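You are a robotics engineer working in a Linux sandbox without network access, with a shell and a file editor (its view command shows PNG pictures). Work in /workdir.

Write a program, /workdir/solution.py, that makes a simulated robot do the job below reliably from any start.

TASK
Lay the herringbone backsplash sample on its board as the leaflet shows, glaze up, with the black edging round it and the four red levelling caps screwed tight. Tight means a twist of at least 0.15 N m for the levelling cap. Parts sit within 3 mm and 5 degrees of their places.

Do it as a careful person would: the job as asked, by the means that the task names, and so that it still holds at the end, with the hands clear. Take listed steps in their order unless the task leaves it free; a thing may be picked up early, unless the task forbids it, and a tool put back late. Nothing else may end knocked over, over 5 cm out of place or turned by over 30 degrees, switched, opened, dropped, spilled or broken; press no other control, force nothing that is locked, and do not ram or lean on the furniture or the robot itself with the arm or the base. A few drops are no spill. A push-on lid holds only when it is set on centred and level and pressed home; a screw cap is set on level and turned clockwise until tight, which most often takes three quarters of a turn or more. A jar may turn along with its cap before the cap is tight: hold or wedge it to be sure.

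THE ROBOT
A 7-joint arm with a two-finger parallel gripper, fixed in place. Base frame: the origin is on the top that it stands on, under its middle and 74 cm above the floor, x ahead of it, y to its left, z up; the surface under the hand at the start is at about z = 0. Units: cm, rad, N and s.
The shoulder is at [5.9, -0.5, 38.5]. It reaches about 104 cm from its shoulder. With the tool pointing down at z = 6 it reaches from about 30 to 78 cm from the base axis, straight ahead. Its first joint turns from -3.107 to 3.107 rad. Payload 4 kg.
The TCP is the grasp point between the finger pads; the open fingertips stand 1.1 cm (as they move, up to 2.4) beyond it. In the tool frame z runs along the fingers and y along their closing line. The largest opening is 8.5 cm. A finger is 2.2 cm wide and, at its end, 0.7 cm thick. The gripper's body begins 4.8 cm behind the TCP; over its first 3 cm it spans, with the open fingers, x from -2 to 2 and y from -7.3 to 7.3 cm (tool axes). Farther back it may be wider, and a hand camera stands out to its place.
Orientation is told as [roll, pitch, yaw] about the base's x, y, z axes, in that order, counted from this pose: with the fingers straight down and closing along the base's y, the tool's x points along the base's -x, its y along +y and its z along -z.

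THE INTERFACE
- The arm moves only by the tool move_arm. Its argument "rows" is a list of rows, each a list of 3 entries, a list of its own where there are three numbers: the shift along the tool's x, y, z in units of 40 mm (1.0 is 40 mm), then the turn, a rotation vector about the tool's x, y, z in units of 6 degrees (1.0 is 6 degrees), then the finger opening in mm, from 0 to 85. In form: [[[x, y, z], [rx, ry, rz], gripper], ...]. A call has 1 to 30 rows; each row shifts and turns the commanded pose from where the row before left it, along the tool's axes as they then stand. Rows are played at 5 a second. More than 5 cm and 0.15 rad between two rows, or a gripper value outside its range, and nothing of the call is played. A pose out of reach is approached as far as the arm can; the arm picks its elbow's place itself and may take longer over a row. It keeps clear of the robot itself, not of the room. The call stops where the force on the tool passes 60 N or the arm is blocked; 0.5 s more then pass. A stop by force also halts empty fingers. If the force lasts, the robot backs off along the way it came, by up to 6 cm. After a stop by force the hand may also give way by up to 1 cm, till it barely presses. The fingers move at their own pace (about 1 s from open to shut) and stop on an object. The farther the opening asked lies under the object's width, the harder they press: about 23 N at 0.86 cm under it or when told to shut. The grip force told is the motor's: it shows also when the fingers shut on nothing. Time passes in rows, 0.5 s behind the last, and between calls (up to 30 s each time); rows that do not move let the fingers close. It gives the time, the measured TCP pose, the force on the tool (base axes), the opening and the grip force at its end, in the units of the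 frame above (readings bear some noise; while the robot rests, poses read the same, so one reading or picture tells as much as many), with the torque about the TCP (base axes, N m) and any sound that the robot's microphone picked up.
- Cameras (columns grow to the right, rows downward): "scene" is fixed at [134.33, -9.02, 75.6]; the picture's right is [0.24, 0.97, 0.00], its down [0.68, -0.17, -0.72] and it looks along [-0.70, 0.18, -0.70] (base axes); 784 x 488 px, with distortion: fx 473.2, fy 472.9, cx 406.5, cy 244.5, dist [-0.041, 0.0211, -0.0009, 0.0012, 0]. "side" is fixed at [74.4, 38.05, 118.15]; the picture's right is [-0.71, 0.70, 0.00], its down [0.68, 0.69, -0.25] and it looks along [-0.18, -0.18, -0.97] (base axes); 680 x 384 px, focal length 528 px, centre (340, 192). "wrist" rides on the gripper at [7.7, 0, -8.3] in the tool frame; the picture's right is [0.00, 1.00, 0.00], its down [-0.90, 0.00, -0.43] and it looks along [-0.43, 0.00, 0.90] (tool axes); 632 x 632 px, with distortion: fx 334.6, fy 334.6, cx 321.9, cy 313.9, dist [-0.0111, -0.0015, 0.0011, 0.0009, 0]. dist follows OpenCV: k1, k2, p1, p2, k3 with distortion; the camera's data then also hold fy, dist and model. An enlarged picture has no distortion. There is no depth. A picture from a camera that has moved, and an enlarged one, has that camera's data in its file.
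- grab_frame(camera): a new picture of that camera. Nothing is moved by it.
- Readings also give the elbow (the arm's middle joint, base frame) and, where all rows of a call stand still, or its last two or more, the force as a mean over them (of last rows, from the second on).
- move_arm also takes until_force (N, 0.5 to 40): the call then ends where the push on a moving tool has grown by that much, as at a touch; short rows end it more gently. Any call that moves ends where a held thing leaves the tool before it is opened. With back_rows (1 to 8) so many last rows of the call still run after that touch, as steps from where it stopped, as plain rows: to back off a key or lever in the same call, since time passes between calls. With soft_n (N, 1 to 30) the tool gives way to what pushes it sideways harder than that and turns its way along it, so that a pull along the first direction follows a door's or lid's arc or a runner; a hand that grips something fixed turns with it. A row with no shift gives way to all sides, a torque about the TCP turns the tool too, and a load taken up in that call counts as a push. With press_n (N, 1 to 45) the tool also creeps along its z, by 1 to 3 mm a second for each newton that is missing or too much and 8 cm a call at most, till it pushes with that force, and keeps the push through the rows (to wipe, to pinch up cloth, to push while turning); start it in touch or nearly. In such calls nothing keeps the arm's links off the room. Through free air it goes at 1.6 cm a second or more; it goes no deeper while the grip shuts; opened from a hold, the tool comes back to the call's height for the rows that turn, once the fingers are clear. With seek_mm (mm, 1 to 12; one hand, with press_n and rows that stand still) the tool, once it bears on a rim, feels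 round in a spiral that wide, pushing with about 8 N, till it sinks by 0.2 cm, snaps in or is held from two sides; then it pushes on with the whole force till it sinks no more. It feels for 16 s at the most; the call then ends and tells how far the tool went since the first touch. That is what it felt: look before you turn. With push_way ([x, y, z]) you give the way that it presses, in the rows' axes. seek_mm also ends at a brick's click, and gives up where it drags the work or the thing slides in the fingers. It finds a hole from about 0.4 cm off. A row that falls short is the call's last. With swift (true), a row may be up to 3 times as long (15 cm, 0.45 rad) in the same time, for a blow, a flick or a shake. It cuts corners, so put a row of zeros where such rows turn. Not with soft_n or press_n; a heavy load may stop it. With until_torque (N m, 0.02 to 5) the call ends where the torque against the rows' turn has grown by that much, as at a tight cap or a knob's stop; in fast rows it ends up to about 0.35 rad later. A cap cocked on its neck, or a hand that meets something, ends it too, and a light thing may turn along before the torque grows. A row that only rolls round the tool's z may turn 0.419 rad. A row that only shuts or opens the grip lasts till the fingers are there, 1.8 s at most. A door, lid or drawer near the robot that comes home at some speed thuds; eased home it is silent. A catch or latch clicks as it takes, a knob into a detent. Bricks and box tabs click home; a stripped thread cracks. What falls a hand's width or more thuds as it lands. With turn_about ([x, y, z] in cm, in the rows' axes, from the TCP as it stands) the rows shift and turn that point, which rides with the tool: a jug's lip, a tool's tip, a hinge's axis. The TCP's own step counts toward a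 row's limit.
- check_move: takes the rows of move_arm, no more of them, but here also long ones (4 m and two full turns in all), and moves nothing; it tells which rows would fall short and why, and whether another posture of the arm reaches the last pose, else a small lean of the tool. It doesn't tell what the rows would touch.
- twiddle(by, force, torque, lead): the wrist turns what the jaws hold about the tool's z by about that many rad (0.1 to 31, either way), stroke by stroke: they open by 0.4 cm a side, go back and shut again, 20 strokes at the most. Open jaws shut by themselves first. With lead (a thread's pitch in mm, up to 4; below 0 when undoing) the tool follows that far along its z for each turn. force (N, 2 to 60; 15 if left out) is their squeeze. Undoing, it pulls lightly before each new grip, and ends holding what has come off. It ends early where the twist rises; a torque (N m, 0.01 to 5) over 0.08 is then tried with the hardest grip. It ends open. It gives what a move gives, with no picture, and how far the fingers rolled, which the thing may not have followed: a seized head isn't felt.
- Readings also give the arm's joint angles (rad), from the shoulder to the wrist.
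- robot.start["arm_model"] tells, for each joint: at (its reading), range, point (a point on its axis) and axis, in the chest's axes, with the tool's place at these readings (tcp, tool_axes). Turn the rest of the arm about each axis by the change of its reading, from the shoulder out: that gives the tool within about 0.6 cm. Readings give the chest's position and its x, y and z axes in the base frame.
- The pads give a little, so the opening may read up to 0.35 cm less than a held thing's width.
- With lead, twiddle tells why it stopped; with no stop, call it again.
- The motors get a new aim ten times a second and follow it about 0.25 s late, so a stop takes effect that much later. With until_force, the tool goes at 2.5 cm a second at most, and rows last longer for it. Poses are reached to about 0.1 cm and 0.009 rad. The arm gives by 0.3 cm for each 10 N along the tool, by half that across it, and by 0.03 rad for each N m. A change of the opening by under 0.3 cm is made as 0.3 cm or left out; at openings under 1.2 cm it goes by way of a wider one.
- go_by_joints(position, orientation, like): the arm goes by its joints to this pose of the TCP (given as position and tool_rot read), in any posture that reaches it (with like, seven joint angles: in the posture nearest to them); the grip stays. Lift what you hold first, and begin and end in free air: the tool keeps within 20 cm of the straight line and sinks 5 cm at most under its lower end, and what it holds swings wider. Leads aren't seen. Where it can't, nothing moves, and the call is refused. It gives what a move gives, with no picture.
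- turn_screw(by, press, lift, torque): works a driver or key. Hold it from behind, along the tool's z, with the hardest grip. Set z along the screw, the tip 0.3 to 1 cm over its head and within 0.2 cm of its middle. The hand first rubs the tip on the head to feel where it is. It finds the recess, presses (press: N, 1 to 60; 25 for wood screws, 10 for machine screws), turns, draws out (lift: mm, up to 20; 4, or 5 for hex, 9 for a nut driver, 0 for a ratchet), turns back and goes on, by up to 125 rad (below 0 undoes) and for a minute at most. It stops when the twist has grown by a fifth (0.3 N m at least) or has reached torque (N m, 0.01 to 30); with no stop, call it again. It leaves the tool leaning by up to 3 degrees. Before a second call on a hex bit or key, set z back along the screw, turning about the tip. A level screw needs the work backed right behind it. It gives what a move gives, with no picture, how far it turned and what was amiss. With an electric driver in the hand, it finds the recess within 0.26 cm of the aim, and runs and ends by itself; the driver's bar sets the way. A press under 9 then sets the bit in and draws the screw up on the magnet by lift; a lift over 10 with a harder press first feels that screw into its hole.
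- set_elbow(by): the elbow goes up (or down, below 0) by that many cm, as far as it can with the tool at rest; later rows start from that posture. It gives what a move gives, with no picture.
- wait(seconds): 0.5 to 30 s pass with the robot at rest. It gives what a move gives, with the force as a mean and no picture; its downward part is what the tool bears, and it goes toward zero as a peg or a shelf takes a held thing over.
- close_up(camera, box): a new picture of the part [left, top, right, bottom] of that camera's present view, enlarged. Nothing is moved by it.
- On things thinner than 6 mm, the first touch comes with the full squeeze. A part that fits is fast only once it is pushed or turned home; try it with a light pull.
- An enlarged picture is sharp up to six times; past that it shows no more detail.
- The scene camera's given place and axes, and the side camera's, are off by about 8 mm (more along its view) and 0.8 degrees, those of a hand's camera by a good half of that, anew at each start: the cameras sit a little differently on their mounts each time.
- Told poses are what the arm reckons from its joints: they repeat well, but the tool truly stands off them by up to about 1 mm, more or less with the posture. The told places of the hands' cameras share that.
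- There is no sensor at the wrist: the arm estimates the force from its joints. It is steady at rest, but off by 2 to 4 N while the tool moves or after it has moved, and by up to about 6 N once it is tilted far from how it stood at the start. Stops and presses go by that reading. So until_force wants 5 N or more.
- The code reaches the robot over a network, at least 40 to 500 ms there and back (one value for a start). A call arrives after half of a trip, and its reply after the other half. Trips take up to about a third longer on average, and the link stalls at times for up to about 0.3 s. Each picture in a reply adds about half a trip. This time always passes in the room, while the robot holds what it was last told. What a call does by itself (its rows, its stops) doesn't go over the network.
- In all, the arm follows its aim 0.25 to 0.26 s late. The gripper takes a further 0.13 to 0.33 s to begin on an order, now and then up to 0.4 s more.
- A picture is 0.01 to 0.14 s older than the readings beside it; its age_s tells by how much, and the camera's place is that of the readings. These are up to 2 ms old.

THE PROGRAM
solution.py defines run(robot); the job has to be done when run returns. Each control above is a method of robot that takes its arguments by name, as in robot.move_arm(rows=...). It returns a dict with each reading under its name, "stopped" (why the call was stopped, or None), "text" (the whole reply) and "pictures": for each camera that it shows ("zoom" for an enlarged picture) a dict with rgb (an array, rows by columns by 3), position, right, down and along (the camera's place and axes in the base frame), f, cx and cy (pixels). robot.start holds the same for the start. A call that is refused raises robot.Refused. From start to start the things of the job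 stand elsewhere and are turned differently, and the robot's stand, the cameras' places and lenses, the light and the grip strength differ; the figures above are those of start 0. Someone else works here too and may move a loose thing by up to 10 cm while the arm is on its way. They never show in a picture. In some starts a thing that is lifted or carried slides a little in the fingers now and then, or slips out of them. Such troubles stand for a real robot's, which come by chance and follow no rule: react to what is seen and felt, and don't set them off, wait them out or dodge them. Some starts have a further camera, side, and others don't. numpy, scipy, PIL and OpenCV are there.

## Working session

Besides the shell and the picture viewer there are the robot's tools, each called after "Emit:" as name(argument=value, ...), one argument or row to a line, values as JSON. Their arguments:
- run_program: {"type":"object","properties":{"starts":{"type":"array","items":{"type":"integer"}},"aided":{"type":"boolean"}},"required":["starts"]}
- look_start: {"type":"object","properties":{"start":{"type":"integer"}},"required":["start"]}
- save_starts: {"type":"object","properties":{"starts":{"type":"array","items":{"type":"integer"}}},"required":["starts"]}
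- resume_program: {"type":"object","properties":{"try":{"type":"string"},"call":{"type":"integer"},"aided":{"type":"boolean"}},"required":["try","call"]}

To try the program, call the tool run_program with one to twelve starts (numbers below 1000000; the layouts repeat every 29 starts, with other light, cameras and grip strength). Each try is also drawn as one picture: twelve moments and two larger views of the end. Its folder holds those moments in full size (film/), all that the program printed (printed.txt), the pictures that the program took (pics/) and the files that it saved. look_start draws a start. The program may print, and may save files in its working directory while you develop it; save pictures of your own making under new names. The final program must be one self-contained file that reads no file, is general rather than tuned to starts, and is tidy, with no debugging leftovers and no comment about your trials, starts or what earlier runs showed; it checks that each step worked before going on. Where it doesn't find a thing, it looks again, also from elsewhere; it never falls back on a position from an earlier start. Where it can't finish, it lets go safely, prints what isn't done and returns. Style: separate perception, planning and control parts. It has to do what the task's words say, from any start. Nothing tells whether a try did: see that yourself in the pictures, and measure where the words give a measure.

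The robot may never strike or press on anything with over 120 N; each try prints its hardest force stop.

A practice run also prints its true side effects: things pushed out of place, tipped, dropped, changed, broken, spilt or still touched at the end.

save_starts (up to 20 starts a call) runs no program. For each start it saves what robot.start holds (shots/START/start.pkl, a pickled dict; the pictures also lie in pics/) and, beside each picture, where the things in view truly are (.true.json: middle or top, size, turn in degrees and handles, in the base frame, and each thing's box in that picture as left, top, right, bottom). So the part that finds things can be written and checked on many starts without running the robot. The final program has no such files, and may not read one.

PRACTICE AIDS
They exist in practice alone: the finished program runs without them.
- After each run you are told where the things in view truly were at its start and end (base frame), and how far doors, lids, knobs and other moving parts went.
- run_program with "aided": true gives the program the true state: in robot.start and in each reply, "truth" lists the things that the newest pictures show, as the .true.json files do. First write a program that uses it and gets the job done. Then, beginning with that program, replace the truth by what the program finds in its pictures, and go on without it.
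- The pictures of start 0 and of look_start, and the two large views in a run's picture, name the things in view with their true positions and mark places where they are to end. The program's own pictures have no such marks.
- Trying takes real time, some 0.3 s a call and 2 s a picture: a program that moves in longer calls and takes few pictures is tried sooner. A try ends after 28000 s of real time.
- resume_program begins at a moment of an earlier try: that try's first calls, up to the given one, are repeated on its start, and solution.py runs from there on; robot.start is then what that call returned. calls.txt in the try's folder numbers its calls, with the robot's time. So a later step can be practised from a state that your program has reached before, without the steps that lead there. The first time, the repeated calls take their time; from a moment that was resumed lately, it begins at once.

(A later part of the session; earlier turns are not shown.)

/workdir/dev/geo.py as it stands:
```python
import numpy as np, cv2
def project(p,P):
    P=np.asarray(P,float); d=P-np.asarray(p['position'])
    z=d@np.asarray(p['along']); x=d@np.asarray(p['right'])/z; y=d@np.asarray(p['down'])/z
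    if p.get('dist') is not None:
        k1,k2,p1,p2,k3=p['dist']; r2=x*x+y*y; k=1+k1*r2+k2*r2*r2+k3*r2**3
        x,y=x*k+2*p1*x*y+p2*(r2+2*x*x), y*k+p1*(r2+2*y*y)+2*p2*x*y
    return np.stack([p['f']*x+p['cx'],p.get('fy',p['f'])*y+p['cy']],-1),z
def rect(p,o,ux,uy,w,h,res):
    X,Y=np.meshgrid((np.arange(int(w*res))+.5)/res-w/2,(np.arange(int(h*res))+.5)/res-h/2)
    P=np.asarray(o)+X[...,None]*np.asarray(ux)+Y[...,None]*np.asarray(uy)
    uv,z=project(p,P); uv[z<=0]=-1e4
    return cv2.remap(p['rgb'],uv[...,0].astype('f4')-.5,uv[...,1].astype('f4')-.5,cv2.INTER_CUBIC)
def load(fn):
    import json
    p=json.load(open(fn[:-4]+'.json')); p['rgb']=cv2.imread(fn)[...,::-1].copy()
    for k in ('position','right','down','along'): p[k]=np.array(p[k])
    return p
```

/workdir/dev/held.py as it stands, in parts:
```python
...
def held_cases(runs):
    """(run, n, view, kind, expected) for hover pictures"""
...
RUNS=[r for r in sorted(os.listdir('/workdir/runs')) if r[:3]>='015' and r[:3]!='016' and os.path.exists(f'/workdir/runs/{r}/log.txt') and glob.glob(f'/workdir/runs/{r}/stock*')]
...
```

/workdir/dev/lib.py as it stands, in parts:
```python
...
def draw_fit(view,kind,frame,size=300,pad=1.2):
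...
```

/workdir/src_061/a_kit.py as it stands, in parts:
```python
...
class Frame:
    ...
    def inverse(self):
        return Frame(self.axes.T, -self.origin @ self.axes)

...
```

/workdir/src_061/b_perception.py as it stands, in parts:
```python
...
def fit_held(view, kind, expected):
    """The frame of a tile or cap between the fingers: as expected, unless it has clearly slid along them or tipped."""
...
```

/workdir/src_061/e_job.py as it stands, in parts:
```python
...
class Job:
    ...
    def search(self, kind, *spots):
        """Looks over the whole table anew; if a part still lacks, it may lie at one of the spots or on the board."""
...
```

```bash
cd /workdir; cat dev/shim.py; ls runs/061_start3099; sed -n 252,292p runs/061_start3099/calls.txt | cut -c1-330
```

```text
# ---- dev shim
import time as _t, os as _os, pickle as _pk, sys as _sys
_log=open('log.txt','w'); _n=[0]; _depth=[0]; _truth=[None]
def _f(v):
    if isinstance(v,Frame):
        if v.axes[2,2]<0:
            c=coordinates(v); return '<%.2f %.2f %.2f h%.2f p%.2f r%.2f>'%tuple(c)
        return '(%.2f %.2f %.2f|%.1f%s)'%(*v.origin,np.degrees(v.angle),' lean%.3f'%v.lean if v.lean>.002 else '')
    if isinstance(v,Part): return v.kind.name+_f(v.frame)+'*'*int(v.astray)
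    if isinstance(v,Kind): return v.name
    if isinstance(v,Fit): return 'Fit%s s%.2f/%.2f'%(_f(v.frame),v.support,v.sighted)
    if isinstance(v,Move): return '%s %s hold%s o%.1f -> %s c%.1f'%('SLIDE' if v.track else 'NUDGE' if v.nudges else 'LAY' if v.place else 'SHIFT',_f(v.part),_f(v.hold),v.opening,_f(v.goal),v.cost)
    if isinstance(v,View): return 'view%s'%getattr(v,'n','')
    if isinstance(v,(float,np.floating)): return '%.3f'%v
    if isinstance(v,np.ndarray): return str(v.round(3).tolist()) if v.size<10 else 'arr'
    if isinstance(v,(list,tuple)): return '['+', '.join(map(_f,v))+']' if len(v)<8 else '[%d]'%len(v)
    if isinstance(v,(Job,Arm,Planner)): return ''
    return str(v)[:150]
def _say(*a): print(' '*_depth[0]+' '.join(a),file=_log,flush=True)
def _wrap(owner,name,args=True,enter=True,only=None):
    g=globals(); fn=g[name] if owner is None else getattr(owner,name)
    def w(*a,**k):
        if only and _sys._getframe(1).f_code.co_name not in only: return fn(*a,**k)
        txt=name+' '+(' '.join(map(_f,a)) if args else '')
        if enter: _say('>',txt)
        _depth[0]+=1; t=_t.process_time()
        try: r=fn(*a,**k)
        except Hindered as e:
            _depth[0]-=1; _say('!',name,str(e)[:200]); raise
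        except Exception as e:
            import traceback; _depth[0]-=1; _say('!',name,'EXC',repr(e)[:200]); print(traceback.format_exc(),file=_texts,flush=True); raise
        _depth[0]-=1; t=_t.process_time()-t
        if r is not None or not enter: _say('=',name if enter else txt,'->',_f(r),'[%.1fs]'%t if t>1 else '')
        return r
    if owner is None: g[name]=w
    else: setattr(owner,name,w)
_do0=Arm._do
def _do(self,control,**k):
    _n[0]+=1; r=_do0(self,control,**k)
    if 'truth' in r and r.get('pictures'):
        tr=r['truth']; tr=tr['things'] if isinstance(tr,dict) else tr
        near=[t for t in tr if np.linalg.norm(np.array(t['centre'][:2])-self.pose.origin[:2])<9]
        _say('  truth',*['%s %s y%s t%s;'%(t['name'],t['centre'],t['yaw'],t.get('tilt')) for t in near])
    if control=='close_up': _say('#%d zoom'%_n[0],str(k['box'])); return r
    if control=='grab_frame': _say('#%d pic %s w%.2f'%(_n[0],k['camera'],self.width))
    else: _say('#%d'%_n[0],control[:5],'t%.0f'%r['time'],_f(self.pose),'F%s'%r['contact_force'],'M%.2f w%.2f'%(r['moment'][2],r['gripper_width']),'q3 %.2f q7 %.2f'%(r['joint angles'][2],r['joint angles'][6]),(r.get('stopped') or '')[:110],str(r.get('sound') or r.get('sounds') or ''))
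    if control!='grab_frame' and (control!='move_arm' or r.get('stopped')): print('#%d'%_n[0],r['text'],file=_texts,flush=True)
    return r
Arm._do=_do; _texts=open('texts.txt','w')
_look0=Arm.look
def _look(self):
    v=_look0(self); v.n=_n[0]; return v
Arm.look=_look
for _m in [m for m in vars(Job) if m[0]!='_' and m not in ('travel','look_at','look_at_part','look','look_at_board','without_load','lift','over_goal','act','work','attempt','undone','high_pose')]: _wrap(Job,_m,args=_m not in ('take_stock','calibrate'))
_wrap(None,'fit_held',enter=False); _wrap(Planner,'next_move',args=False,enter=False); _wrap(Arm,'twist',enter=False)
for _m in ('find_board','find_leaflet','calibrate','find_stray','board_is_at'): _wrap(None,_m,args=False,enter=False)
_jobs=[m for m in vars(Job) if m!='update']+['board_is_at','is_in_place']
_wrap(None,'is_in_place',enter=False)
for _m in ('fit_part','fit_board','fit_resting'): _wrap(None,_m,enter=False,only=_jobs)
_er=edging_roll
def edging_roll(views,part):
    _pk.dump(dict(views=[{k:(vars(x) if isinstance(x,Frame) else x.astype(np.uint8) if k=='rgb' else x) for k,x in vars(v).items()} for v in views],frame=vars(part.frame),length=part.kind.length),open('roll%d.pkl'%_n[0],'wb'))
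    return _er(views,part)
_ts=Job.take_stock
def _take(self,views):
    _ts(self,views)
    for p in self.scene.loose: _say('   ',_f(p),'%.2f'%p.score)
    _pk.dump(dict(board=vars(self.scene.board),leaflet=vars(self.scene.leaflet),loose=[(p.kind.name,vars(p.frame)) for p in self.scene.loose],error=self.arm.camera_error,views=[v.n for v in views]),open('stock%d.pkl'%_n[0],'wb'))
Job.take_stock=_take
_up=Job.update
def _update(self,view):
    before={p:(p.kind,p.frame) for p in self.scene.loose}; _up(self,view)
    for p in self.scene.loose:
        if p not in before: _say('   new',_f(p),'%.2f'%p.score)
        elif np.linalg.norm(p.frame.origin-before[p][1].origin)>.3 or p.kind is not before[p][0]: _say('   moved',_f(before[p][1]),_f(p))
    for p in before:
        if p not in self.scene.loose: _say('   gone',_f(p))
Job.update=_update
if _os.path.exists('/workdir/dev/extra.py'): exec(open('/workdir/dev/extra.py').read())
calls.txt
film
film.png
log.txt
pics
printed.txt
roll487.pkl
roll512.pkl
solution.py
stock180.pkl
stock31.pkl
texts.txt
252 465.4 s move_arm
253 466.4 s move_arm
254 467.8 s move_arm
255 470.8 s move_arm
256 471.8 s move_arm
257 472.7 s move_arm
258 475.4 s move_arm
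259 476.5 s move_arm
260 477.7 s move_arm
261 479.5 s move_arm
262 479.7 s grab_frame
263 482.4 s move_arm
264 482.6 s grab_frame
265 487.2 s move_arm
266 489.0 s move_arm
267 491.8 s move_arm
268 492.9 s move_arm
269 493.7 s move_arm
270 496.5 s move_arm
271 497.3 s move_arm
272 498.2 s move_arm
273 499.0 s move_arm
274 499.8 s move_arm
275 500.7 s move_arm
276 501.5 s move_arm
277 502.7 s move_arm
278 504.0 s move_arm
279 505.2 s move_arm
280 507.0 s move_arm
281 507.2 s grab_frame
282 509.9 s move_arm
283 510.0 s grab_frame
284 514.9 s move_arm
285 516.7 s move_arm
286 519.9 s move_arm
287 521.2 s move_arm
288 525.2 s move_arm
289 527.0 s move_arm
290 527.2 s grab_frame
291 528.7 s move_arm
292 530.4 s move_arm
```

View /workdir/runs/061_start3099/film.png

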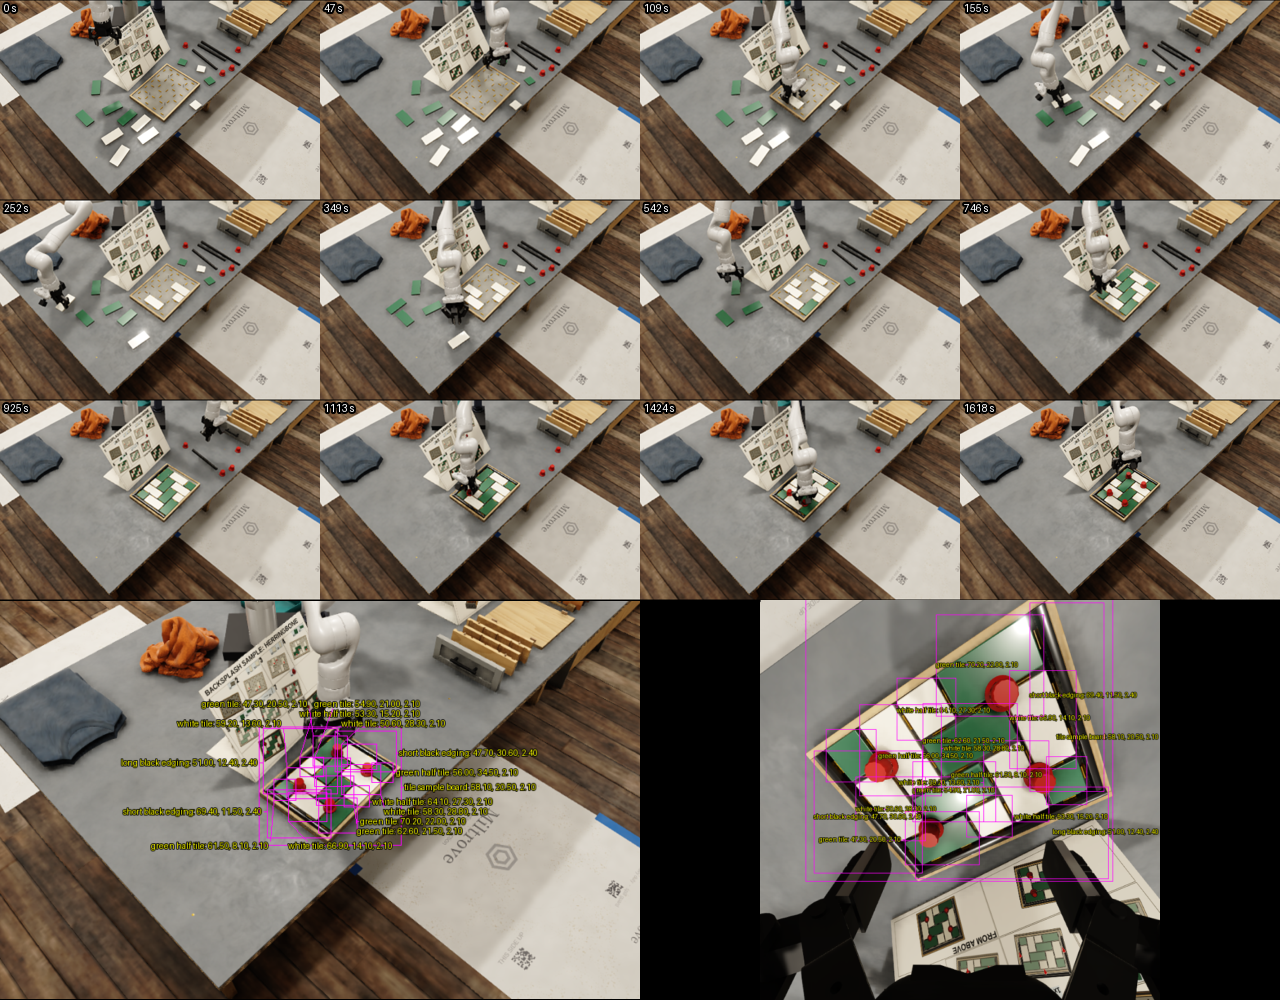

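```bash
cd /workdir; awk '/#238 /,/#290 /' runs/061_start3099/log.txt | cut -c1-230; grep -A3 "^#277" runs/061_start3099/texts.txt | cut -c1-600
```

```text
  #238 move_ t442 <59.35 21.02 20.22 h0.34 p0.00 r0.01> F[-0.5, 0.3, -1.8] M-0.20 w8.53 q3 -0.12 q7 -0.10  
  #239 pic wrist w8.53
  = fit_board view239 (58.70 21.35 0.00|138.7) 0.500 -> Fit(58.65 21.35 0.00|138.8) s1.00/0.88 
  = fit_board view239 (58.65 21.35 0.00|138.8) 0.200 -> Fit(58.65 21.35 0.00|138.8) s1.00/0.88 
 = follow_board -> view239 
  = fit_resting view239 white tile (66.84 14.24 1.60|-131.3) 0.500 -> Fit(66.82 14.28 1.60|-130.7) s1.00/1.00 
 = is_in_place view239 white tile(66.84 14.24 1.60|-131.3) -> True 
  = fit_resting view239 white tile (58.17 28.91 1.60|-131.3) 0.500 -> Fit(58.18 28.96 1.60|-131.6) s1.00/1.00 
 = is_in_place view239 white tile(58.17 28.91 1.60|-131.3) -> True 
  = fit_resting view239 white half tile (63.98 27.40 1.60|48.7) 0.500 -> Fit(64.02 27.41 1.60|49.2) s1.00/1.00 
 = is_in_place view239 white half tile(63.98 27.40 1.60|48.7) -> True 
  = fit_resting view239 white tile (59.16 13.80 1.60|-131.3) 0.500 -> Fit(59.14 13.70 1.60|-131.2) s1.00/1.00 
 = is_in_place view239 white tile(59.16 13.80 1.60|-131.3) -> True 
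  = fit_resting view239 white tile (50.55 28.54 1.60|-131.3) 0.500 -> Fit(50.50 28.50 1.60|-132.1) s1.00/1.00 
 = is_in_place view239 white tile(50.55 28.54 1.60|-131.3) -> True 
  = fit_resting view239 white half tile (53.35 15.30 1.60|48.7) 0.500 -> Fit(53.28 15.27 1.60|48.3) s1.00/1.00 
 = is_in_place view239 white half tile(53.35 15.30 1.60|48.7) -> True 
> lay  green tile at (-8.1, -8.1) on the board
 = next_move  -> LAY green tile(67.14 -27.91 -0.00|136.4) hold<-2.10 0.00 2.39 h3.14 p-0.00 r0.00> o6.3 -> (70.09 22.09 1.60|138.7) c4.5 
 > measure  green tile(67.14 -27.91 -0.00|136.4) <68.66 -29.36 2.39 h-0.76 p-0.00 r-0.00>
  #240 move_ t445 <65.95 -26.91 11.83 h-0.76 p-0.00 r-0.00> F[2.3, -0.2, -0.1] M-0.05 w8.53 q3 0.14 q7 -0.27  
  #241 pic wrist w8.53
  > update  view241
 = measure -> True 
 = next_move  -> LAY green tile(67.21 -27.81 -0.00|136.2) hold<-2.10 0.00 2.39 h3.14 p-0.00 r0.00> o6.3 -> (70.09 22.09 1.60|138.7) c4.5 
 > carry  LAY green tile(67.21 -27.81 -0.00|136.2) hold<-2.10 0.00 2.39 h3.14 p-0.00 r0.00> o6.3 -> (70.09 22.09 1.60|138.7) c4.5
  > pick  LAY green tile(67.21 -27.81 -0.00|136.2) hold<-2.10 0.00 2.39 h3.14 p-0.00 r0.00> o6.3 -> (70.09 22.09 1.60|138.7) c4.5
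   #242 move_ t447 <65.95 -26.81 11.84 h-0.76 p0.00 r-0.00> F[1.8, 0.7, -0.1] M-0.04 w6.32 q3 0.14 q7 -0.27  
   #243 move_ t448 <68.77 -29.26 7.52 h-0.76 p-0.00 r-0.00> F[0.6, 0.8, -0.8] M0.04 w6.32 q3 0.14 q7 -0.27  
   #244 move_ t451 <68.73 -29.25 2.41 h-0.76 p0.00 r-0.00> F[1.8, 2.2, -2.3] M-0.04 w6.32 q3 0.14 q7 -0.27  
   #245 move_ t452 <68.74 -29.21 2.44 h-0.76 p0.00 r-0.00> F[1.7, 1.8, -1.9] M-0.03 w4.90 q3 0.14 q7 -0.27  
  > hover  LAY green tile(67.21 -27.81 -0.00|136.2) hold<-2.10 0.00 2.39 h3.14 p-0.00 r0.00> o6.3 -> (70.09 22.09 1.60|138.7) c4.5
   #246 move_ t454 <68.72 -29.21 7.53 h-0.76 p0.00 r-0.00> F[0.5, 2.2, -1.9] M-0.07 w4.90 q3 0.14 q7 -0.27  
   #247 move_ t459 <71.82 20.84 7.44 h-0.72 p0.00 r0.00> F[1.2, 1.9, -1.6] M-0.01 w4.90 q3 0.18 q7 -0.95  
   #248 pic wrist w4.90
   = fit_held view248 green tile (70.22 22.24 5.06|138.7 lean0.003) -> (69.87 22.65 4.95|138.5 lean0.023) 
    = fit_board view248 (58.70 21.39 0.00|138.7) 0.500 -> Fit(58.69 21.42 0.00|138.7) s0.90/0.50 
   = board_is_at  -> True 
  > set_down  LAY green tile(67.21 -27.81 -0.00|136.2) hold<-2.10 0.00 2.39 h3.14 p-0.00 r0.00> o6.3 -> (70.09 22.09 1.60|138.7) c4.5
   #249 move_ t460 <72.26 20.42 7.25 h-0.71 p-0.02 r-0.00> F[1.0, 1.7, -1.2] M-0.04 w4.90 q3 0.16 q7 -0.93  
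   #250 move_ t462 <72.17 20.24 4.84 h-0.71 p-0.02 r0.00> F[3.3, 2.8, 0.1] M-0.04 w4.90 q3 0.16 q7 -0.93  
   #251 move_ t464 <72.11 20.36 4.82 h-0.71 p-0.02 r0.00> F[2.2, 1.7, -0.2] M0.03 w5.71 q3 0.16 q7 -0.93  
  > check  green tile(70.09 22.09 1.60|138.7) green tile at (-8.1, -8.1) on the board
   > touch  green tile(70.09 22.09 1.60|138.7) green tile at (-8.1, -8.1) on the board 0.000
    #252 move_ t465 <72.10 20.35 7.61 h-0.71 p-0.02 r0.00> F[0.8, 0.8, -2.6] M-0.20 w5.71 q3 0.16 q7 -0.93  
    #253 move_ t466 <70.13 22.16 7.55 h-0.72 p-0.00 r0.00> F[0.0, 0.4, 0.3] M-0.05 w5.71 q3 0.17 q7 -0.96  
    #254 move_ t468 <70.15 22.14 7.57 h-0.72 p-0.00 r0.00> F[-0.1, 0.3, 0.1] M-0.05 w2.45 q3 0.17 q7 -0.96  
    #255 move_ t471 <70.12 22.20 5.31 h-0.72 p-0.00 r0.00> F[-0.1, 1.5, -0.1] M-0.07 w2.45 q3 0.17 q7 -0.96 stopped in row 12: the force on the tool changed by as much as was asked; the commanded pose now lies on the r 
    #256 move_ t472 <70.17 22.19 7.49 h-0.72 p-0.00 r0.00> F[0.2, 1.5, -1.5] M-0.28 w2.45 q3 0.17 q7 -0.96  
    #257 move_ t473 <70.18 22.10 7.45 h-0.72 p0.00 r-0.00> F[-0.5, 1.2, -1.8] M-0.26 w2.45 q3 0.18 q7 -0.98  
    #258 move_ t475 <70.16 22.12 5.32 h-0.72 p0.00 r-0.00> F[-1.1, 0.6, 0.9] M-0.03 w2.41 q3 0.17 q7 -0.97 stopped in row 11: the force on the tool changed by as much as was asked; the commanded pose now lies on the r 
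   = touch -> 0.337 
  ! check the part does not sit in its place
 ! carry the part does not sit in its place
 > trace  green tile(70.09 22.09 1.60|138.7)* <70.16 22.12 5.32 h-0.72 p0.00 r-0.00>
  #259 move_ t476 <70.11 22.03 7.51 h-0.72 p0.00 r-0.00> F[-0.2, -1.3, -0.7] M-0.05 w2.45 q3 0.18 q7 -0.97  
  #260 move_ t478 <69.68 22.28 17.10 h-0.72 p-0.00 r0.00> F[-0.2, -0.1, -0.4] M-0.18 w2.45 q3 0.18 q7 -0.98  
  #261 move_ t480 <69.69 22.27 17.07 h-0.72 p-0.00 r0.00> F[-0.7, 0.0, -0.6] M-0.12 w8.53 q3 0.18 q7 -0.98  
  #262 pic wrist w8.53
  #263 move_ t482 <69.69 21.88 16.99 h0.48 p-0.00 r-0.00> F[1.2, 0.5, -1.1] M-0.20 w8.53 q3 -0.05 q7 0.13  
  #264 pic wrist w8.53
  = find_stray  -> (70.52 21.71 2.02|138.8 lean0.111) [3.2s]
 = trace -> True [3.3s]
 = next_move  -> NUDGE green tile(70.52 21.71 2.02|138.8 lean0.111)* holdNone o0.0 -> (70.13 22.13 1.60|138.7) c0.0 
 > nudge  green tile(70.52 21.71 2.02|138.8 lean0.111)* green tile at (-8.1, -8.1) on the board [8]
  > touch  green tile(70.52 21.71 2.02|138.8 lean0.111)* green tile at (-8.1, -8.1) on the board 0.000
   #265 move_ t487 <70.60 21.71 7.56 h0.85 p0.00 r0.00> F[-0.2, 1.1, -1.4] M0.02 w8.53 q3 -0.12 q7 0.48  
   #266 move_ t489 <70.59 21.72 7.51 h0.86 p0.00 r0.00> F[0.3, 1.3, -0.8] M0.00 w2.41 q3 -0.12 q7 0.48  
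   #267 move_ t492 <70.57 21.79 5.38 h0.86 p0.00 r-0.00> F[-0.2, 0.9, 1.3] M-0.02 w2.41 q3 -0.11 q7 0.48 stopped in row 11: the force on the tool changed by as much as was asked; the commanded pose now lies on the r 
   #268 move_ t493 <70.55 21.77 7.60 h0.86 p0.01 r0.00> F[1.2, 0.0, -1.0] M-0.25 w2.41 q3 -0.12 q7 0.48  
   #269 move_ t494 <70.54 21.65 7.43 h0.86 p0.00 r0.00> F[0.6, 0.6, -0.6] M-0.14 w2.41 q3 -0.12 q7 0.48  
   #270 move_ t496 <70.54 21.70 5.39 h0.86 p0.00 r-0.00> F[0.8, 0.9, 1.7] M0.01 w2.41 q3 -0.11 q7 0.48 stopped in row 11: the force on the tool changed by as much as was asked; the commanded pose now lies on the r 
  = touch -> 0.407 
  #271 move_ t497 <70.36 21.85 5.35 h0.85 p0.00 r-0.00> F[0.8, -0.2, 3.7] M0.01 w2.41 q3 -0.11 q7 0.47  
  #272 move_ t498 <70.32 21.95 5.36 h0.85 p-0.00 r-0.00> F[1.5, -0.5, 4.4] M0.01 w2.45 q3 -0.11 q7 0.46  
  #273 move_ t499 <70.13 22.05 5.33 h0.85 p0.00 r-0.01> F[3.1, 1.6, 4.5] M0.06 w2.45 q3 -0.11 q7 0.46  
  #274 move_ t500 <70.23 21.93 5.33 h0.85 p0.00 r-0.00> F[0.0, 2.1, 6.4] M0.02 w2.41 q3 -0.11 q7 0.47  
  #275 move_ t501 <70.45 21.98 5.30 h0.84 p-0.00 r-0.00> F[-1.9, -1.7, 7.3] M-0.03 w2.45 q3 -0.11 q7 0.46  
  #276 move_ t502 <70.26 22.15 5.32 h0.84 p-0.00 r-0.01> F[0.9, -2.2, 5.9] M-0.09 w2.45 q3 -0.11 q7 0.46  
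  #277 move_ t503 <69.84 22.19 4.99 h0.85 p-0.00 r0.00> F[2.3, 0.7, -1.3] M-0.06 w2.41 q3 -0.11 q7 0.46 stopped in row 1: the force on the tool passed its limit at 60 N (the readings are from after the stop); the c 
 ! nudge a slide was stopped: stopped in row 1: the force on the tool passed its limit at 60 N (the readings are from after the stop); the commanded pose is now the measured one
 > trace  green tile(70.52 21.71 2.02|138.8 lean0.111)* <69.84 22.19 4.99 h0.85 p-0.00 r0.00>
  #278 move_ t504 <69.85 22.17 7.49 h0.85 p-0.00 r0.00> F[1.4, 2.5, -1.6] M-0.24 w2.41 q3 -0.11 q7 0.46  
  #279 move_ t505 <70.09 21.42 17.51 h0.85 p-0.00 r0.00> F[0.1, -0.6, -1.3] M-0.07 w2.41 q3 -0.12 q7 0.48  
  #280 move_ t507 <70.14 21.44 17.48 h0.85 p0.00 r0.00> F[0.7, -0.5, -1.0] M-0.08 w8.47 q3 -0.12 q7 0.48  
  #281 pic wrist w8.47
  #282 move_ t510 <70.70 21.39 17.58 h2.05 p-0.01 r-0.00> F[1.0, 0.9, -1.2] M-0.29 w8.53 q3 -0.33 q7 1.60  
  #283 pic wrist w8.53
  = find_stray  -> (70.10 22.13 1.54|138.8 lean0.020) [3.5s]
 = trace -> True [3.6s]
 = next_move  -> NUDGE green tile(70.10 22.13 1.54|138.8)* holdNone o0.0 -> (70.13 22.13 1.60|138.7) c0.0 
 > nudge  green tile(70.10 22.13 1.54|138.8)* green tile at (-8.1, -8.1) on the board [(0.00 0.07 0.00|-0.1), (-0.56 -0.04 0.00|-0.0), (0.60 -0.53 0.00|-0.0), (0.53 0.60 0.00|-0.0), (-0.60 0.53 0.00|-0.0), (-0.53 -0.60 0.00|-0.0),
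  > touch  green tile(70.10 22.13 1.54|138.8)* green tile at (-8.1, -8.1) on the board 0.000
   #284 move_ t515 <70.20 22.03 7.45 h2.42 p0.00 r0.00> F[-0.1, 0.6, 0.4] M-0.13 w8.53 q3 -0.38 q7 1.92  
   #285 move_ t517 <70.06 22.12 7.44 h2.42 p-0.00 r0.00> F[-0.3, 2.0, 0.1] M0.01 w2.35 q3 -0.38 q7 1.92  
   #286 move_ t520 <70.12 22.15 5.00 h2.42 p-0.00 r0.00> F[1.0, 1.4, -0.1] M-0.01 w2.35 q3 -0.37 q7 1.92 stopped in row 12: the force on the tool changed by as much as was asked; the commanded pose now lies on the r 
  = touch -> 0.017 
  > follow_board 
   #287 move_ t521 <70.09 22.11 7.44 h2.42 p-0.00 r0.00> F[0.2, 1.9, -2.5] M-0.11 w2.35 q3 -0.38 q7 1.92  
   #288 move_ t525 <59.23 21.04 20.24 h0.34 p0.00 r0.01> F[1.4, -0.1, -1.5] M-0.35 w2.35 q3 0.06 q7 0.01  
   #289 move_ t527 <59.26 21.06 20.25 h0.34 p0.00 r0.00> F[1.2, 0.3, -1.8] M-0.31 w8.53 q3 0.06 q7 0.01  
   #290 pic wrist w8.53
#277 time: 502.7
position: [69.82, 22.07, 4.99]
tool_rot: [-0.002, 0.0, -2.295]
contact_force: [2.3, 0.7, -1.3]
```

```bash
cd /workdir; ls runs/061_start3099/pics | sed -n 1,8p; ls runs/061_start3099/pics | grep -E "^(24[89]|33[0-9])"; grep -n "def fit_held" -A32 src/b_perception.py; awk '/#322 /,/#346 /' runs/061_start3099/log.txt | grep -E "fit_held|pic|LAY" | cut -c1-200; ls dev
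```

```text
000_scene.json
000_scene.png
000_side.json
000_side.png
000_wrist.json
000_wrist.png
004_wrist.json
004_wrist.png
330_wrist.json
330_wrist.png
337_wrist.json
337_wrist.png
619:def fit_held(view, kind, expected):
620-    """The frame of a tile or cap between the fingers: as expected, unless it has clearly slid along them or tipped."""
621-    hold, eye = expected.inverse() * view.tool, expected.local(view.camera.origin)
622-    pivot = Frame.level(*hold([0, 0, fingertip(kind.grip_width) - 0.35]), hold.angle + np.pi)
623-    outline = cap_outline(eye) if kind is CAP else box_outline(kind, eye, held=True)
624-    pieces = [(pivot.local(points), normal @ pivot.axes) for points, normal in outline]
625-
626-    def fit(spread, searched):
627-        return fit_outline(view, pieces, kind.colour, expected * pivot, spread, searched)
628-
629-    best = replace(fit((0.2, 0.05, 0.15, 0.002, 0.015, 0.005), (0, 2)), frame=expected * pivot)
630-    for along in (1.5, 4.0):
631-        moved = fit((along, 0.1, 0.1, 0.02, 0.25 if kind.length > kind.width else 0.05, 0.02), (0, 4))
632-        if moved.support > max(best.support + 0.15, 0.7):
633-            best = moved
634-    return best.frame * pivot.inverse()
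635-
636-
637-def is_in_place(view, part):
638-    """Whether a laid part shows where it belongs."""
639-    if part.kind.shape == "edging":
640-        line = np.outer(np.linspace(-0.48, 0.48, 30) * part.kind.length, (1, 0, 0)) + UP * EDGING_SHOULDER
641-        colours, seen = view.sample(part.frame(line[:, None] + np.outer((-0.4, 0, 0.4), (0, 1, 0))))
642-        dark = colours.max(axis=2).min(axis=1) < 70
643-        return seen[:, 1].mean() > 0.3 and dark[seen[:, 1]].mean() > 0.85
644-    fit = fit_resting(view, part.kind, part.frame, 0.5)
645-    return fit.support > 0.5 and np.linalg.norm(fit.frame.origin - part.frame.origin) < 0.3
646-
647-
648-# --------------------------------------------------------------------------- board, leaflet and table
649-
650-def find_board(views, former=None):
651-    """The board's frame from its wooden rim, or None. Its former frame, else the spacers, tell the way round.
 = next_move  -> LAY green half tile(50.95 46.56 -0.00|31.9) hold<0.00 0.00 2.39 h0.00 p-0.00 r0.00> o6.3 -> (55.84 34.56 1.60|48.7) c0.5 
  #326 pic wrist w8.53
 = next_move  -> LAY green half tile(50.93 46.52 -0.00|31.6) hold<0.00 0.00 2.39 h0.00 p-0.00 r0.00> o6.3 -> (55.84 34.56 1.60|48.7) c0.5 
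 > carry  LAY green half tile(50.93 46.52 -0.00|31.6) hold<0.00 0.00 2.39 h0.00 p-0.00 r0.00> o6.3 -> (55.84 34.56 1.60|48.7) c0.5
  > pick  LAY green half tile(50.93 46.52 -0.00|31.6) hold<0.00 0.00 2.39 h0.00 p-0.00 r0.00> o6.3 -> (55.84 34.56 1.60|48.7) c0.5
  > hover  LAY green half tile(50.93 46.52 -0.00|31.6) hold<0.00 0.00 2.39 h0.00 p-0.00 r0.00> o6.3 -> (55.84 34.56 1.60|48.7) c0.5
   #333 pic wrist w4.90
   = fit_held view333 green half tile (55.78 34.71 5.11|48.7 lean0.005) -> (55.78 34.71 5.11|48.7 lean0.005) 
  > set_down  LAY green half tile(50.93 46.52 -0.00|31.6) hold<0.00 0.00 2.39 h0.00 p-0.00 r0.00> o6.3 -> (55.84 34.56 1.60|48.7) c0.5
__pycache__
a.txt
b.sh
b.txt
base.py
brief.py
build.py
cm.py
cm2.py
end35.txt
end36.txt
end59.txt
ends.py
extra_drop.py
fitboard.py
fitcap.py
fitleaf.py
geo.py
held.py
hovers.pkl
judge.py
leaf0.npy
leafs.pkl
lib.py
m1.png
m2.png
mont.py
o.png
rolls.py
scan.json
scenario.json
scenes0.png
scenes1.png
scenes2.png
scenes3.png
scenes4.png
shim.py
show.sh
stub_release.py
t1.py
t10.py
t11.py
t12.py
t13.py
t14.py
t15.py
t16.pkl
t16.py
t17.py
t18.py
t19.py
t2.py
t20.py
t21.py
t22.py
t23.py
t24.py
t25.py
t26.py
t27.py
t28.py
t29.py
t3.py
t30.py
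t31.py
t32.py
t4.py
t40.py
t41.py
t5.py
t50.py
t51.py
t52.py
t6.py
t60.py
t61.py
t7.py
t8.py
t9.py
truth.py
x0.npy
```

```bash
cd /workdir; ls runs/061_start3099/pics | grep wrist.png | tr '\n' ' '; cat dev/held.py | head -60; cat dev/lib.py | head -60
```

```text
000_wrist.png 004_wrist.png 006_wrist.png 008_wrist.png 011_wrist.png 013_wrist.png 015_wrist.png 018_wrist.png 020_wrist.png 022_wrist.png 027_wrist.png 029_wrist.png 032_wrist.png 034_wrist.png 037_wrist.png 040_wrist.png 053_wrist.png 056_wrist.png 065_wrist.png 080_wrist.png 096_wrist.png 105_wrist.png 117_wrist.png 126_wrist.png 138_wrist.png 141_wrist.png 158_wrist.png 166_wrist.png 178_wrist.png 195_wrist.png 197_wrist.png 199_wrist.png 201_wrist.png 203_wrist.png 205_wrist.png 207_wrist.png 210_wrist.png 212_wrist.png 214_wrist.png 224_wrist.png 234_wrist.png 236_wrist.png 245_wrist.png 257_wrist.png 264_wrist.png 276_wrist.png 278_wrist.png 286_wrist.png 300_wrist.png 302_wrist.png 320_wrist.png 322_wrist.png 330_wrist.png 337_wrist.png 348_wrist.png 350_wrist.png 361_wrist.png 368_wrist.png 376_wrist.png 390_wrist.png 392_wrist.png 405_wrist.png 412_wrist.png 414_wrist.png 422_wrist.png 433_wrist.png 442_wrist.png 453_wrist.png 460_wrist.png 472_wrist.png 475_wrist.png 482_wrist.png 485_wrist.png 487_wrist.png 489_wrist.png 491_wrist.png 493_wrist.png 495_wrist.png 510_wrist.png 519_wrist.png 522_wrist.png 525_wrist.png 527_wrist.png 529_wrist.png 530_wrist.png 534_wrist.png 535_wrist.png 551_wrist.png 554_wrist.png 556_wrist.png 557_wrist.png 560_wrist.png 561_wrist.png 569_wrist.png 572_wrist.png 586_wrist.png 593_wrist.png 596_wrist.png 609_wrist.png 611_wrist.png 619_wrist.png 636_wrist.png 638_wrist.png 645_wrist.png 662_wrist.png 664_wrist.png 672_wrist.png 689_wrist.png 691_wrist.png 705_wrist.png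 712_wrist.png 729_wrist.png 732_wrist.png from lib import *
K={k.name:k for k in (*TILES,LONG_EDGING,SHORT_EDGING,CAP)}
def held_cases(runs):
    """(run, n, view, kind, expected) for hover pictures"""
    for run in runs:
        V=run_views(run); b,l,parts,s=stock(run); log=open(f'/workdir/runs/{run}/log.txt').read(); seen=set()
        hold=None
        for line in log.split('\n'):
            m=re.search(r'> hover  \w+ .*?hold<(\S+) (\S+) (\S+) h(\S+) p(\S+) r(\S+)>',line)
            if m: hold=hand_pose([*map(float,m.groups()[:3])],*map(float,m.groups()[3:]))
            m=re.search(r'= fit_(?:part|held) view(\d+) ([a-z ]+) \((\S+) (\S+) (\S+)\|([-0-9.]+)',line)
            if m and hold is not None and int(m[1]) not in seen:
                n=int(m[1]); seen.add(n); v=V[n].without(stand_corners(l))
                e=v.tool*squared(hold).inverse(); e=Frame(Frame.level(0,0,0,np.radians(float(m[6]))).axes if e.lean<.02 else e.axes,np.array([*map(float,m.groups()[2:5])]))
                yield run,n,v,K[m[2].strip()],e; hold=None
RUNS=[r for r in sorted(os.listdir('/workdir/runs')) if r[:3]>='015' and r[:3]!='016' and os.path.exists(f'/workdir/runs/{r}/log.txt') and glob.glob(f'/workdir/runs/{r}/stock*')]
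if __name__=='__main__':
    ims=[]; N=0
    for run,n,v,k,e in held_cases(RUNS):
        f=fit_held(v,k,e); N+=1
        d=e.inverse()*f if f else None
        if f is None or np.abs(d.origin).max()>.12 or d.lean>.03:
            print(run,n,k.name,None if f is None else (d.origin.round(2),round(d.lean,3)))
            im=draw_fit(v,k,f or e,260); cv2.putText(im,run[-4:]+' %d'%n,(3,12),0,.45,(0,255,255)); ims.append(im)
    print(N,len(ims)); ims=ims[:20]
    while len(ims)%5: ims.append(0*ims[0])
    cv2.imwrite('/workdir/pics/held.png',np.vstack([np.hstack(ims[i:i+5]) for i in range(0,len(ims),5)]))
import glob,sys,time
sys.path.insert(0,'/workdir/dev')
for _f in sorted(glob.glob('/workdir/src/*.py')): exec(compile(open(_f).read(),_f,'exec'))
import geo,truth
NAMES={'white tile':WHITE,'green tile':GREEN,'white half tile':WHITE_HALF,'green half tile':GREEN_HALF,'long black edging':LONG_EDGING,'short black edging':SHORT_EDGING}
def true_parts(s):
    out=[]
    for t in truth.things(s%29):
        if t['name'] in NAMES: out.append(Part(NAMES[t['name']],Frame.level(*t['centre'][:2],0,np.radians(t['yaw']))))
    return out
def true_board(s):
    t=[t for t in truth.things(s%29) if 'board' in t['name']][0]
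    return Frame.level(*t['centre'][:2],0,np.radians(t['yaw']))*Frame.level(*-RIM_MIDDLE)
def hand_view(p,opening=8.5):
    v=View(p)
    mount=Frame(np.column_stack([[0,1,0],[-.9029,0,-.4298],[-.4298,0,.9029]]),np.array([7.7,0,-8.35]))
    v.tool=v.told*mount.inverse()
    return v.without(*[v.tool(s) for s in hand_solids(opening)])
def fs(f): return '(%.2f %.2f %.2f | %.1f)'%(*f.origin,np.degrees(f.angle))
import pickle,re,os
def run_views(run):
    """n -> View (calibrated, hand masked) for the wrist pictures of a run"""
    d=f'/workdir/runs/{run}'; st=sorted(glob.glob(d+'/stock*.pkl')); err=pickle.load(open(st[0],'rb'))['error'] if st else np.zeros(6)
    calls=[(int(m[1]),float(m[2])) for m in re.finditer(r'#(\d+) pic wrist w([\d.]+)',open(d+'/log.txt').read())]
    files=[f for f in sorted(glob.glob(d+'/pics/*_wrist.png'),key=lambda f:int(os.path.basename(f).split('_')[0])) if not os.path.basename(f).startswith('000')]
    class Lazy(dict):
        def __missing__(self,n):
            i=[c[0] for c in calls].index(n); v=hand_view(geo.load(files[i]),calls[i][1]); v.camera=v.told.nudged(err); v.n=n; return v
    L=Lazy(); L.ns=[c[0] for c in calls]; L.widths=dict(calls); assert len(files)==len(calls),(len(files),len(calls)); return L
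def stock(run):
    s=pickle.load(open(sorted(glob.glob(f'/workdir/runs/{run}/stock*.pkl'),key=lambda f:int(re.findall(r'\d+',f)[-1]))[0],'rb'))
    K={k.name:k for k in (*TILES,LONG_EDGING,SHORT_EDGING,CAP)}
    return Frame(**s['board']),Frame(**s['leaflet']),[Part(K[n],Frame(**f)) for n,f in s['loose']],s
def draw_fit(view,kind,frame,size=300,pad=1.2):
    eye=frame.local(view.camera.origin); P=cap_outline(eye) if kind is CAP else box_outline(kind,eye)
    c=view.project(frame(part_corners(kind,pad)))[0]; lo,hi=c.min(0),c.max(0); z=size/(hi-lo).max()
    M=np.array([[z,0,-lo[0]*z],[0,z,-lo[1]*z]]); im=view.rgb*(0.6+0.4*(view.open[...,None]>0))
    im=cv2.warpAffine(im.astype(np.uint8)[...,::-1].copy(),M,(size,size),flags=cv2.INTER_CUBIC)
    for pts,_ in P:
        for u in view.project(frame(pts[[0,3,6]]))[0]: cv2.circle(im,tuple(np.rint((u-lo)*z).astype(int).tolist()),1,(255,0,255),-1)
    return im

def resumed_views(run,base):
    """n -> View for a resumed run (pictures aligned from the end)"""
    d=f'/workdir/runs/{run}'; err=stock(base)[3]['error']
    calls=[(int(m[1]),float(m[2])) for m in re.finditer(r'#(\d+) pic wrist w([\d.]+)',open(d+'/log.txt').read())]
    files=sorted(glob.glob(d+'/pics/*_wrist.png'),key=lambda f:int(os.path.basename(f).split('_')[0]))
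    out={}
    for (n,w),f in zip(calls[::-1],files[::-1]):
        v=hand_view(geo.load(f),w); v.camera=v.told.nudged(err); v.n=n; v.file=f; out[n]=v
    return out
```

```bash
cd /workdir/dev; cat > t62.py <<'E'
from held import *
runs=[r for r in RUNS if r[:3]>='057']
print(len(runs))
rows=[]; ims=[]
for run,n,v,k,e in held_cases(runs):
    f=fit_held(v,k,e); d=e.inverse()*f
    if np.abs(d.origin).max()>.05:
        log=open(f'/workdir/runs/{run}/log.txt').read()
        tail=log[log.index(f'= fit_held view{n} '):]
        m=re.search(r'= touch -> (\S+)|! (\w+) ',tail)
        print(run,n,k.name,d.origin.round(2),round(d.lean,3),'->',m[0])
        im=np.hstack([draw_fit(v,k,e,300),draw_fit(v,k,f,300)]); cv2.putText(im,run[-4:]+' %d'%n,(3,12),0,.45,(0,255,255))
        if run.endswith('3099') or (m[1] and float(m[1])>.18): ims.append(im)
ims=ims[:8]
while len(ims)%2: ims.append(0*ims[0])
cv2.imwrite('/workdir/pics/held62.png',np.vstack([np.hstack(ims[i:i+2]) for i in range(0,len(ims),2)]))
E
time python3 t62.py
```

```text
42
057_start3031 70 white tile [ 0.06 -0.02 -0.26] 0.101 -> = touch -> 0.029
057_start3031 203 green tile [ 0.54  0.03 -0.09] 0.032 -> = touch -> 0.000
058_start3039 80 white half tile [0.02 0.1  0.01] 0.001 -> = touch -> -0.010
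058_start3040 63 white tile [ 0.05 -0.07 -0.06] 0.003 -> = touch -> -0.021
058_start3043 59 white tile [-0.1  -0.03 -0.15] 0.053 -> = touch -> -0.041
058_start3044 188 green tile [ 0.43  0.06 -0.14] 0.031 -> = touch -> 0.000
058_start3045 224 green tile [ 0.08  0.   -0.08] 0.026 -> = touch -> 0.005
058_start3047 185 green tile [ 0.39  0.1  -0.18] 0.053 -> = touch -> -0.030
058_start3047 217 green tile [-0.99  0.08 -0.13] 0.123 -> ! set_down 
060_start3059 194 green tile [0.05 0.13 0.  ] 0.009 -> = touch -> 0.010
060_start3060 289 green tile [ 0.11 -0.05 -0.27] 0.076 -> = touch -> -0.010
060_start3064 128 white tile [ 0.08 -0.01  0.04] 0.015 -> = touch -> -0.000
060_start3067 198 green tile [0.11 0.12 0.05] 0.03 -> = touch -> -0.020
060_start3068 80 white half tile [ 0.23 -0.05 -0.09] 0.091 -> = touch -> -0.010
061_start3089 117 white tile [ 0.   -0.01 -0.18] 0.059 -> = touch -> 0.010
061_start3094 334 green half tile [ 0.01  2.1  -0.01] 0.018 -> = touch -> -0.005
061_start3095 95 white tile [-0.05  0.02 -0.25] 0.078 -> = touch -> -0.005
061_start3095 160 green tile [-0.36 -0.08 -0.12] 0.037 -> = touch -> -0.010
061_start3097 195 green tile [ 0.31  0.03 -0.01] 0.018 -> = touch -> 0.015
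061_start3099 248 green tile [-0.09  0.09 -0.16] 0.069 -> = touch -> 0.337
061_start3099 396 green tile [-0.07  0.01 -0.2 ] 0.057 -> = touch -> 0.020
real	0m24.558s
user	0m22.316s
sys	0m0.344s
```

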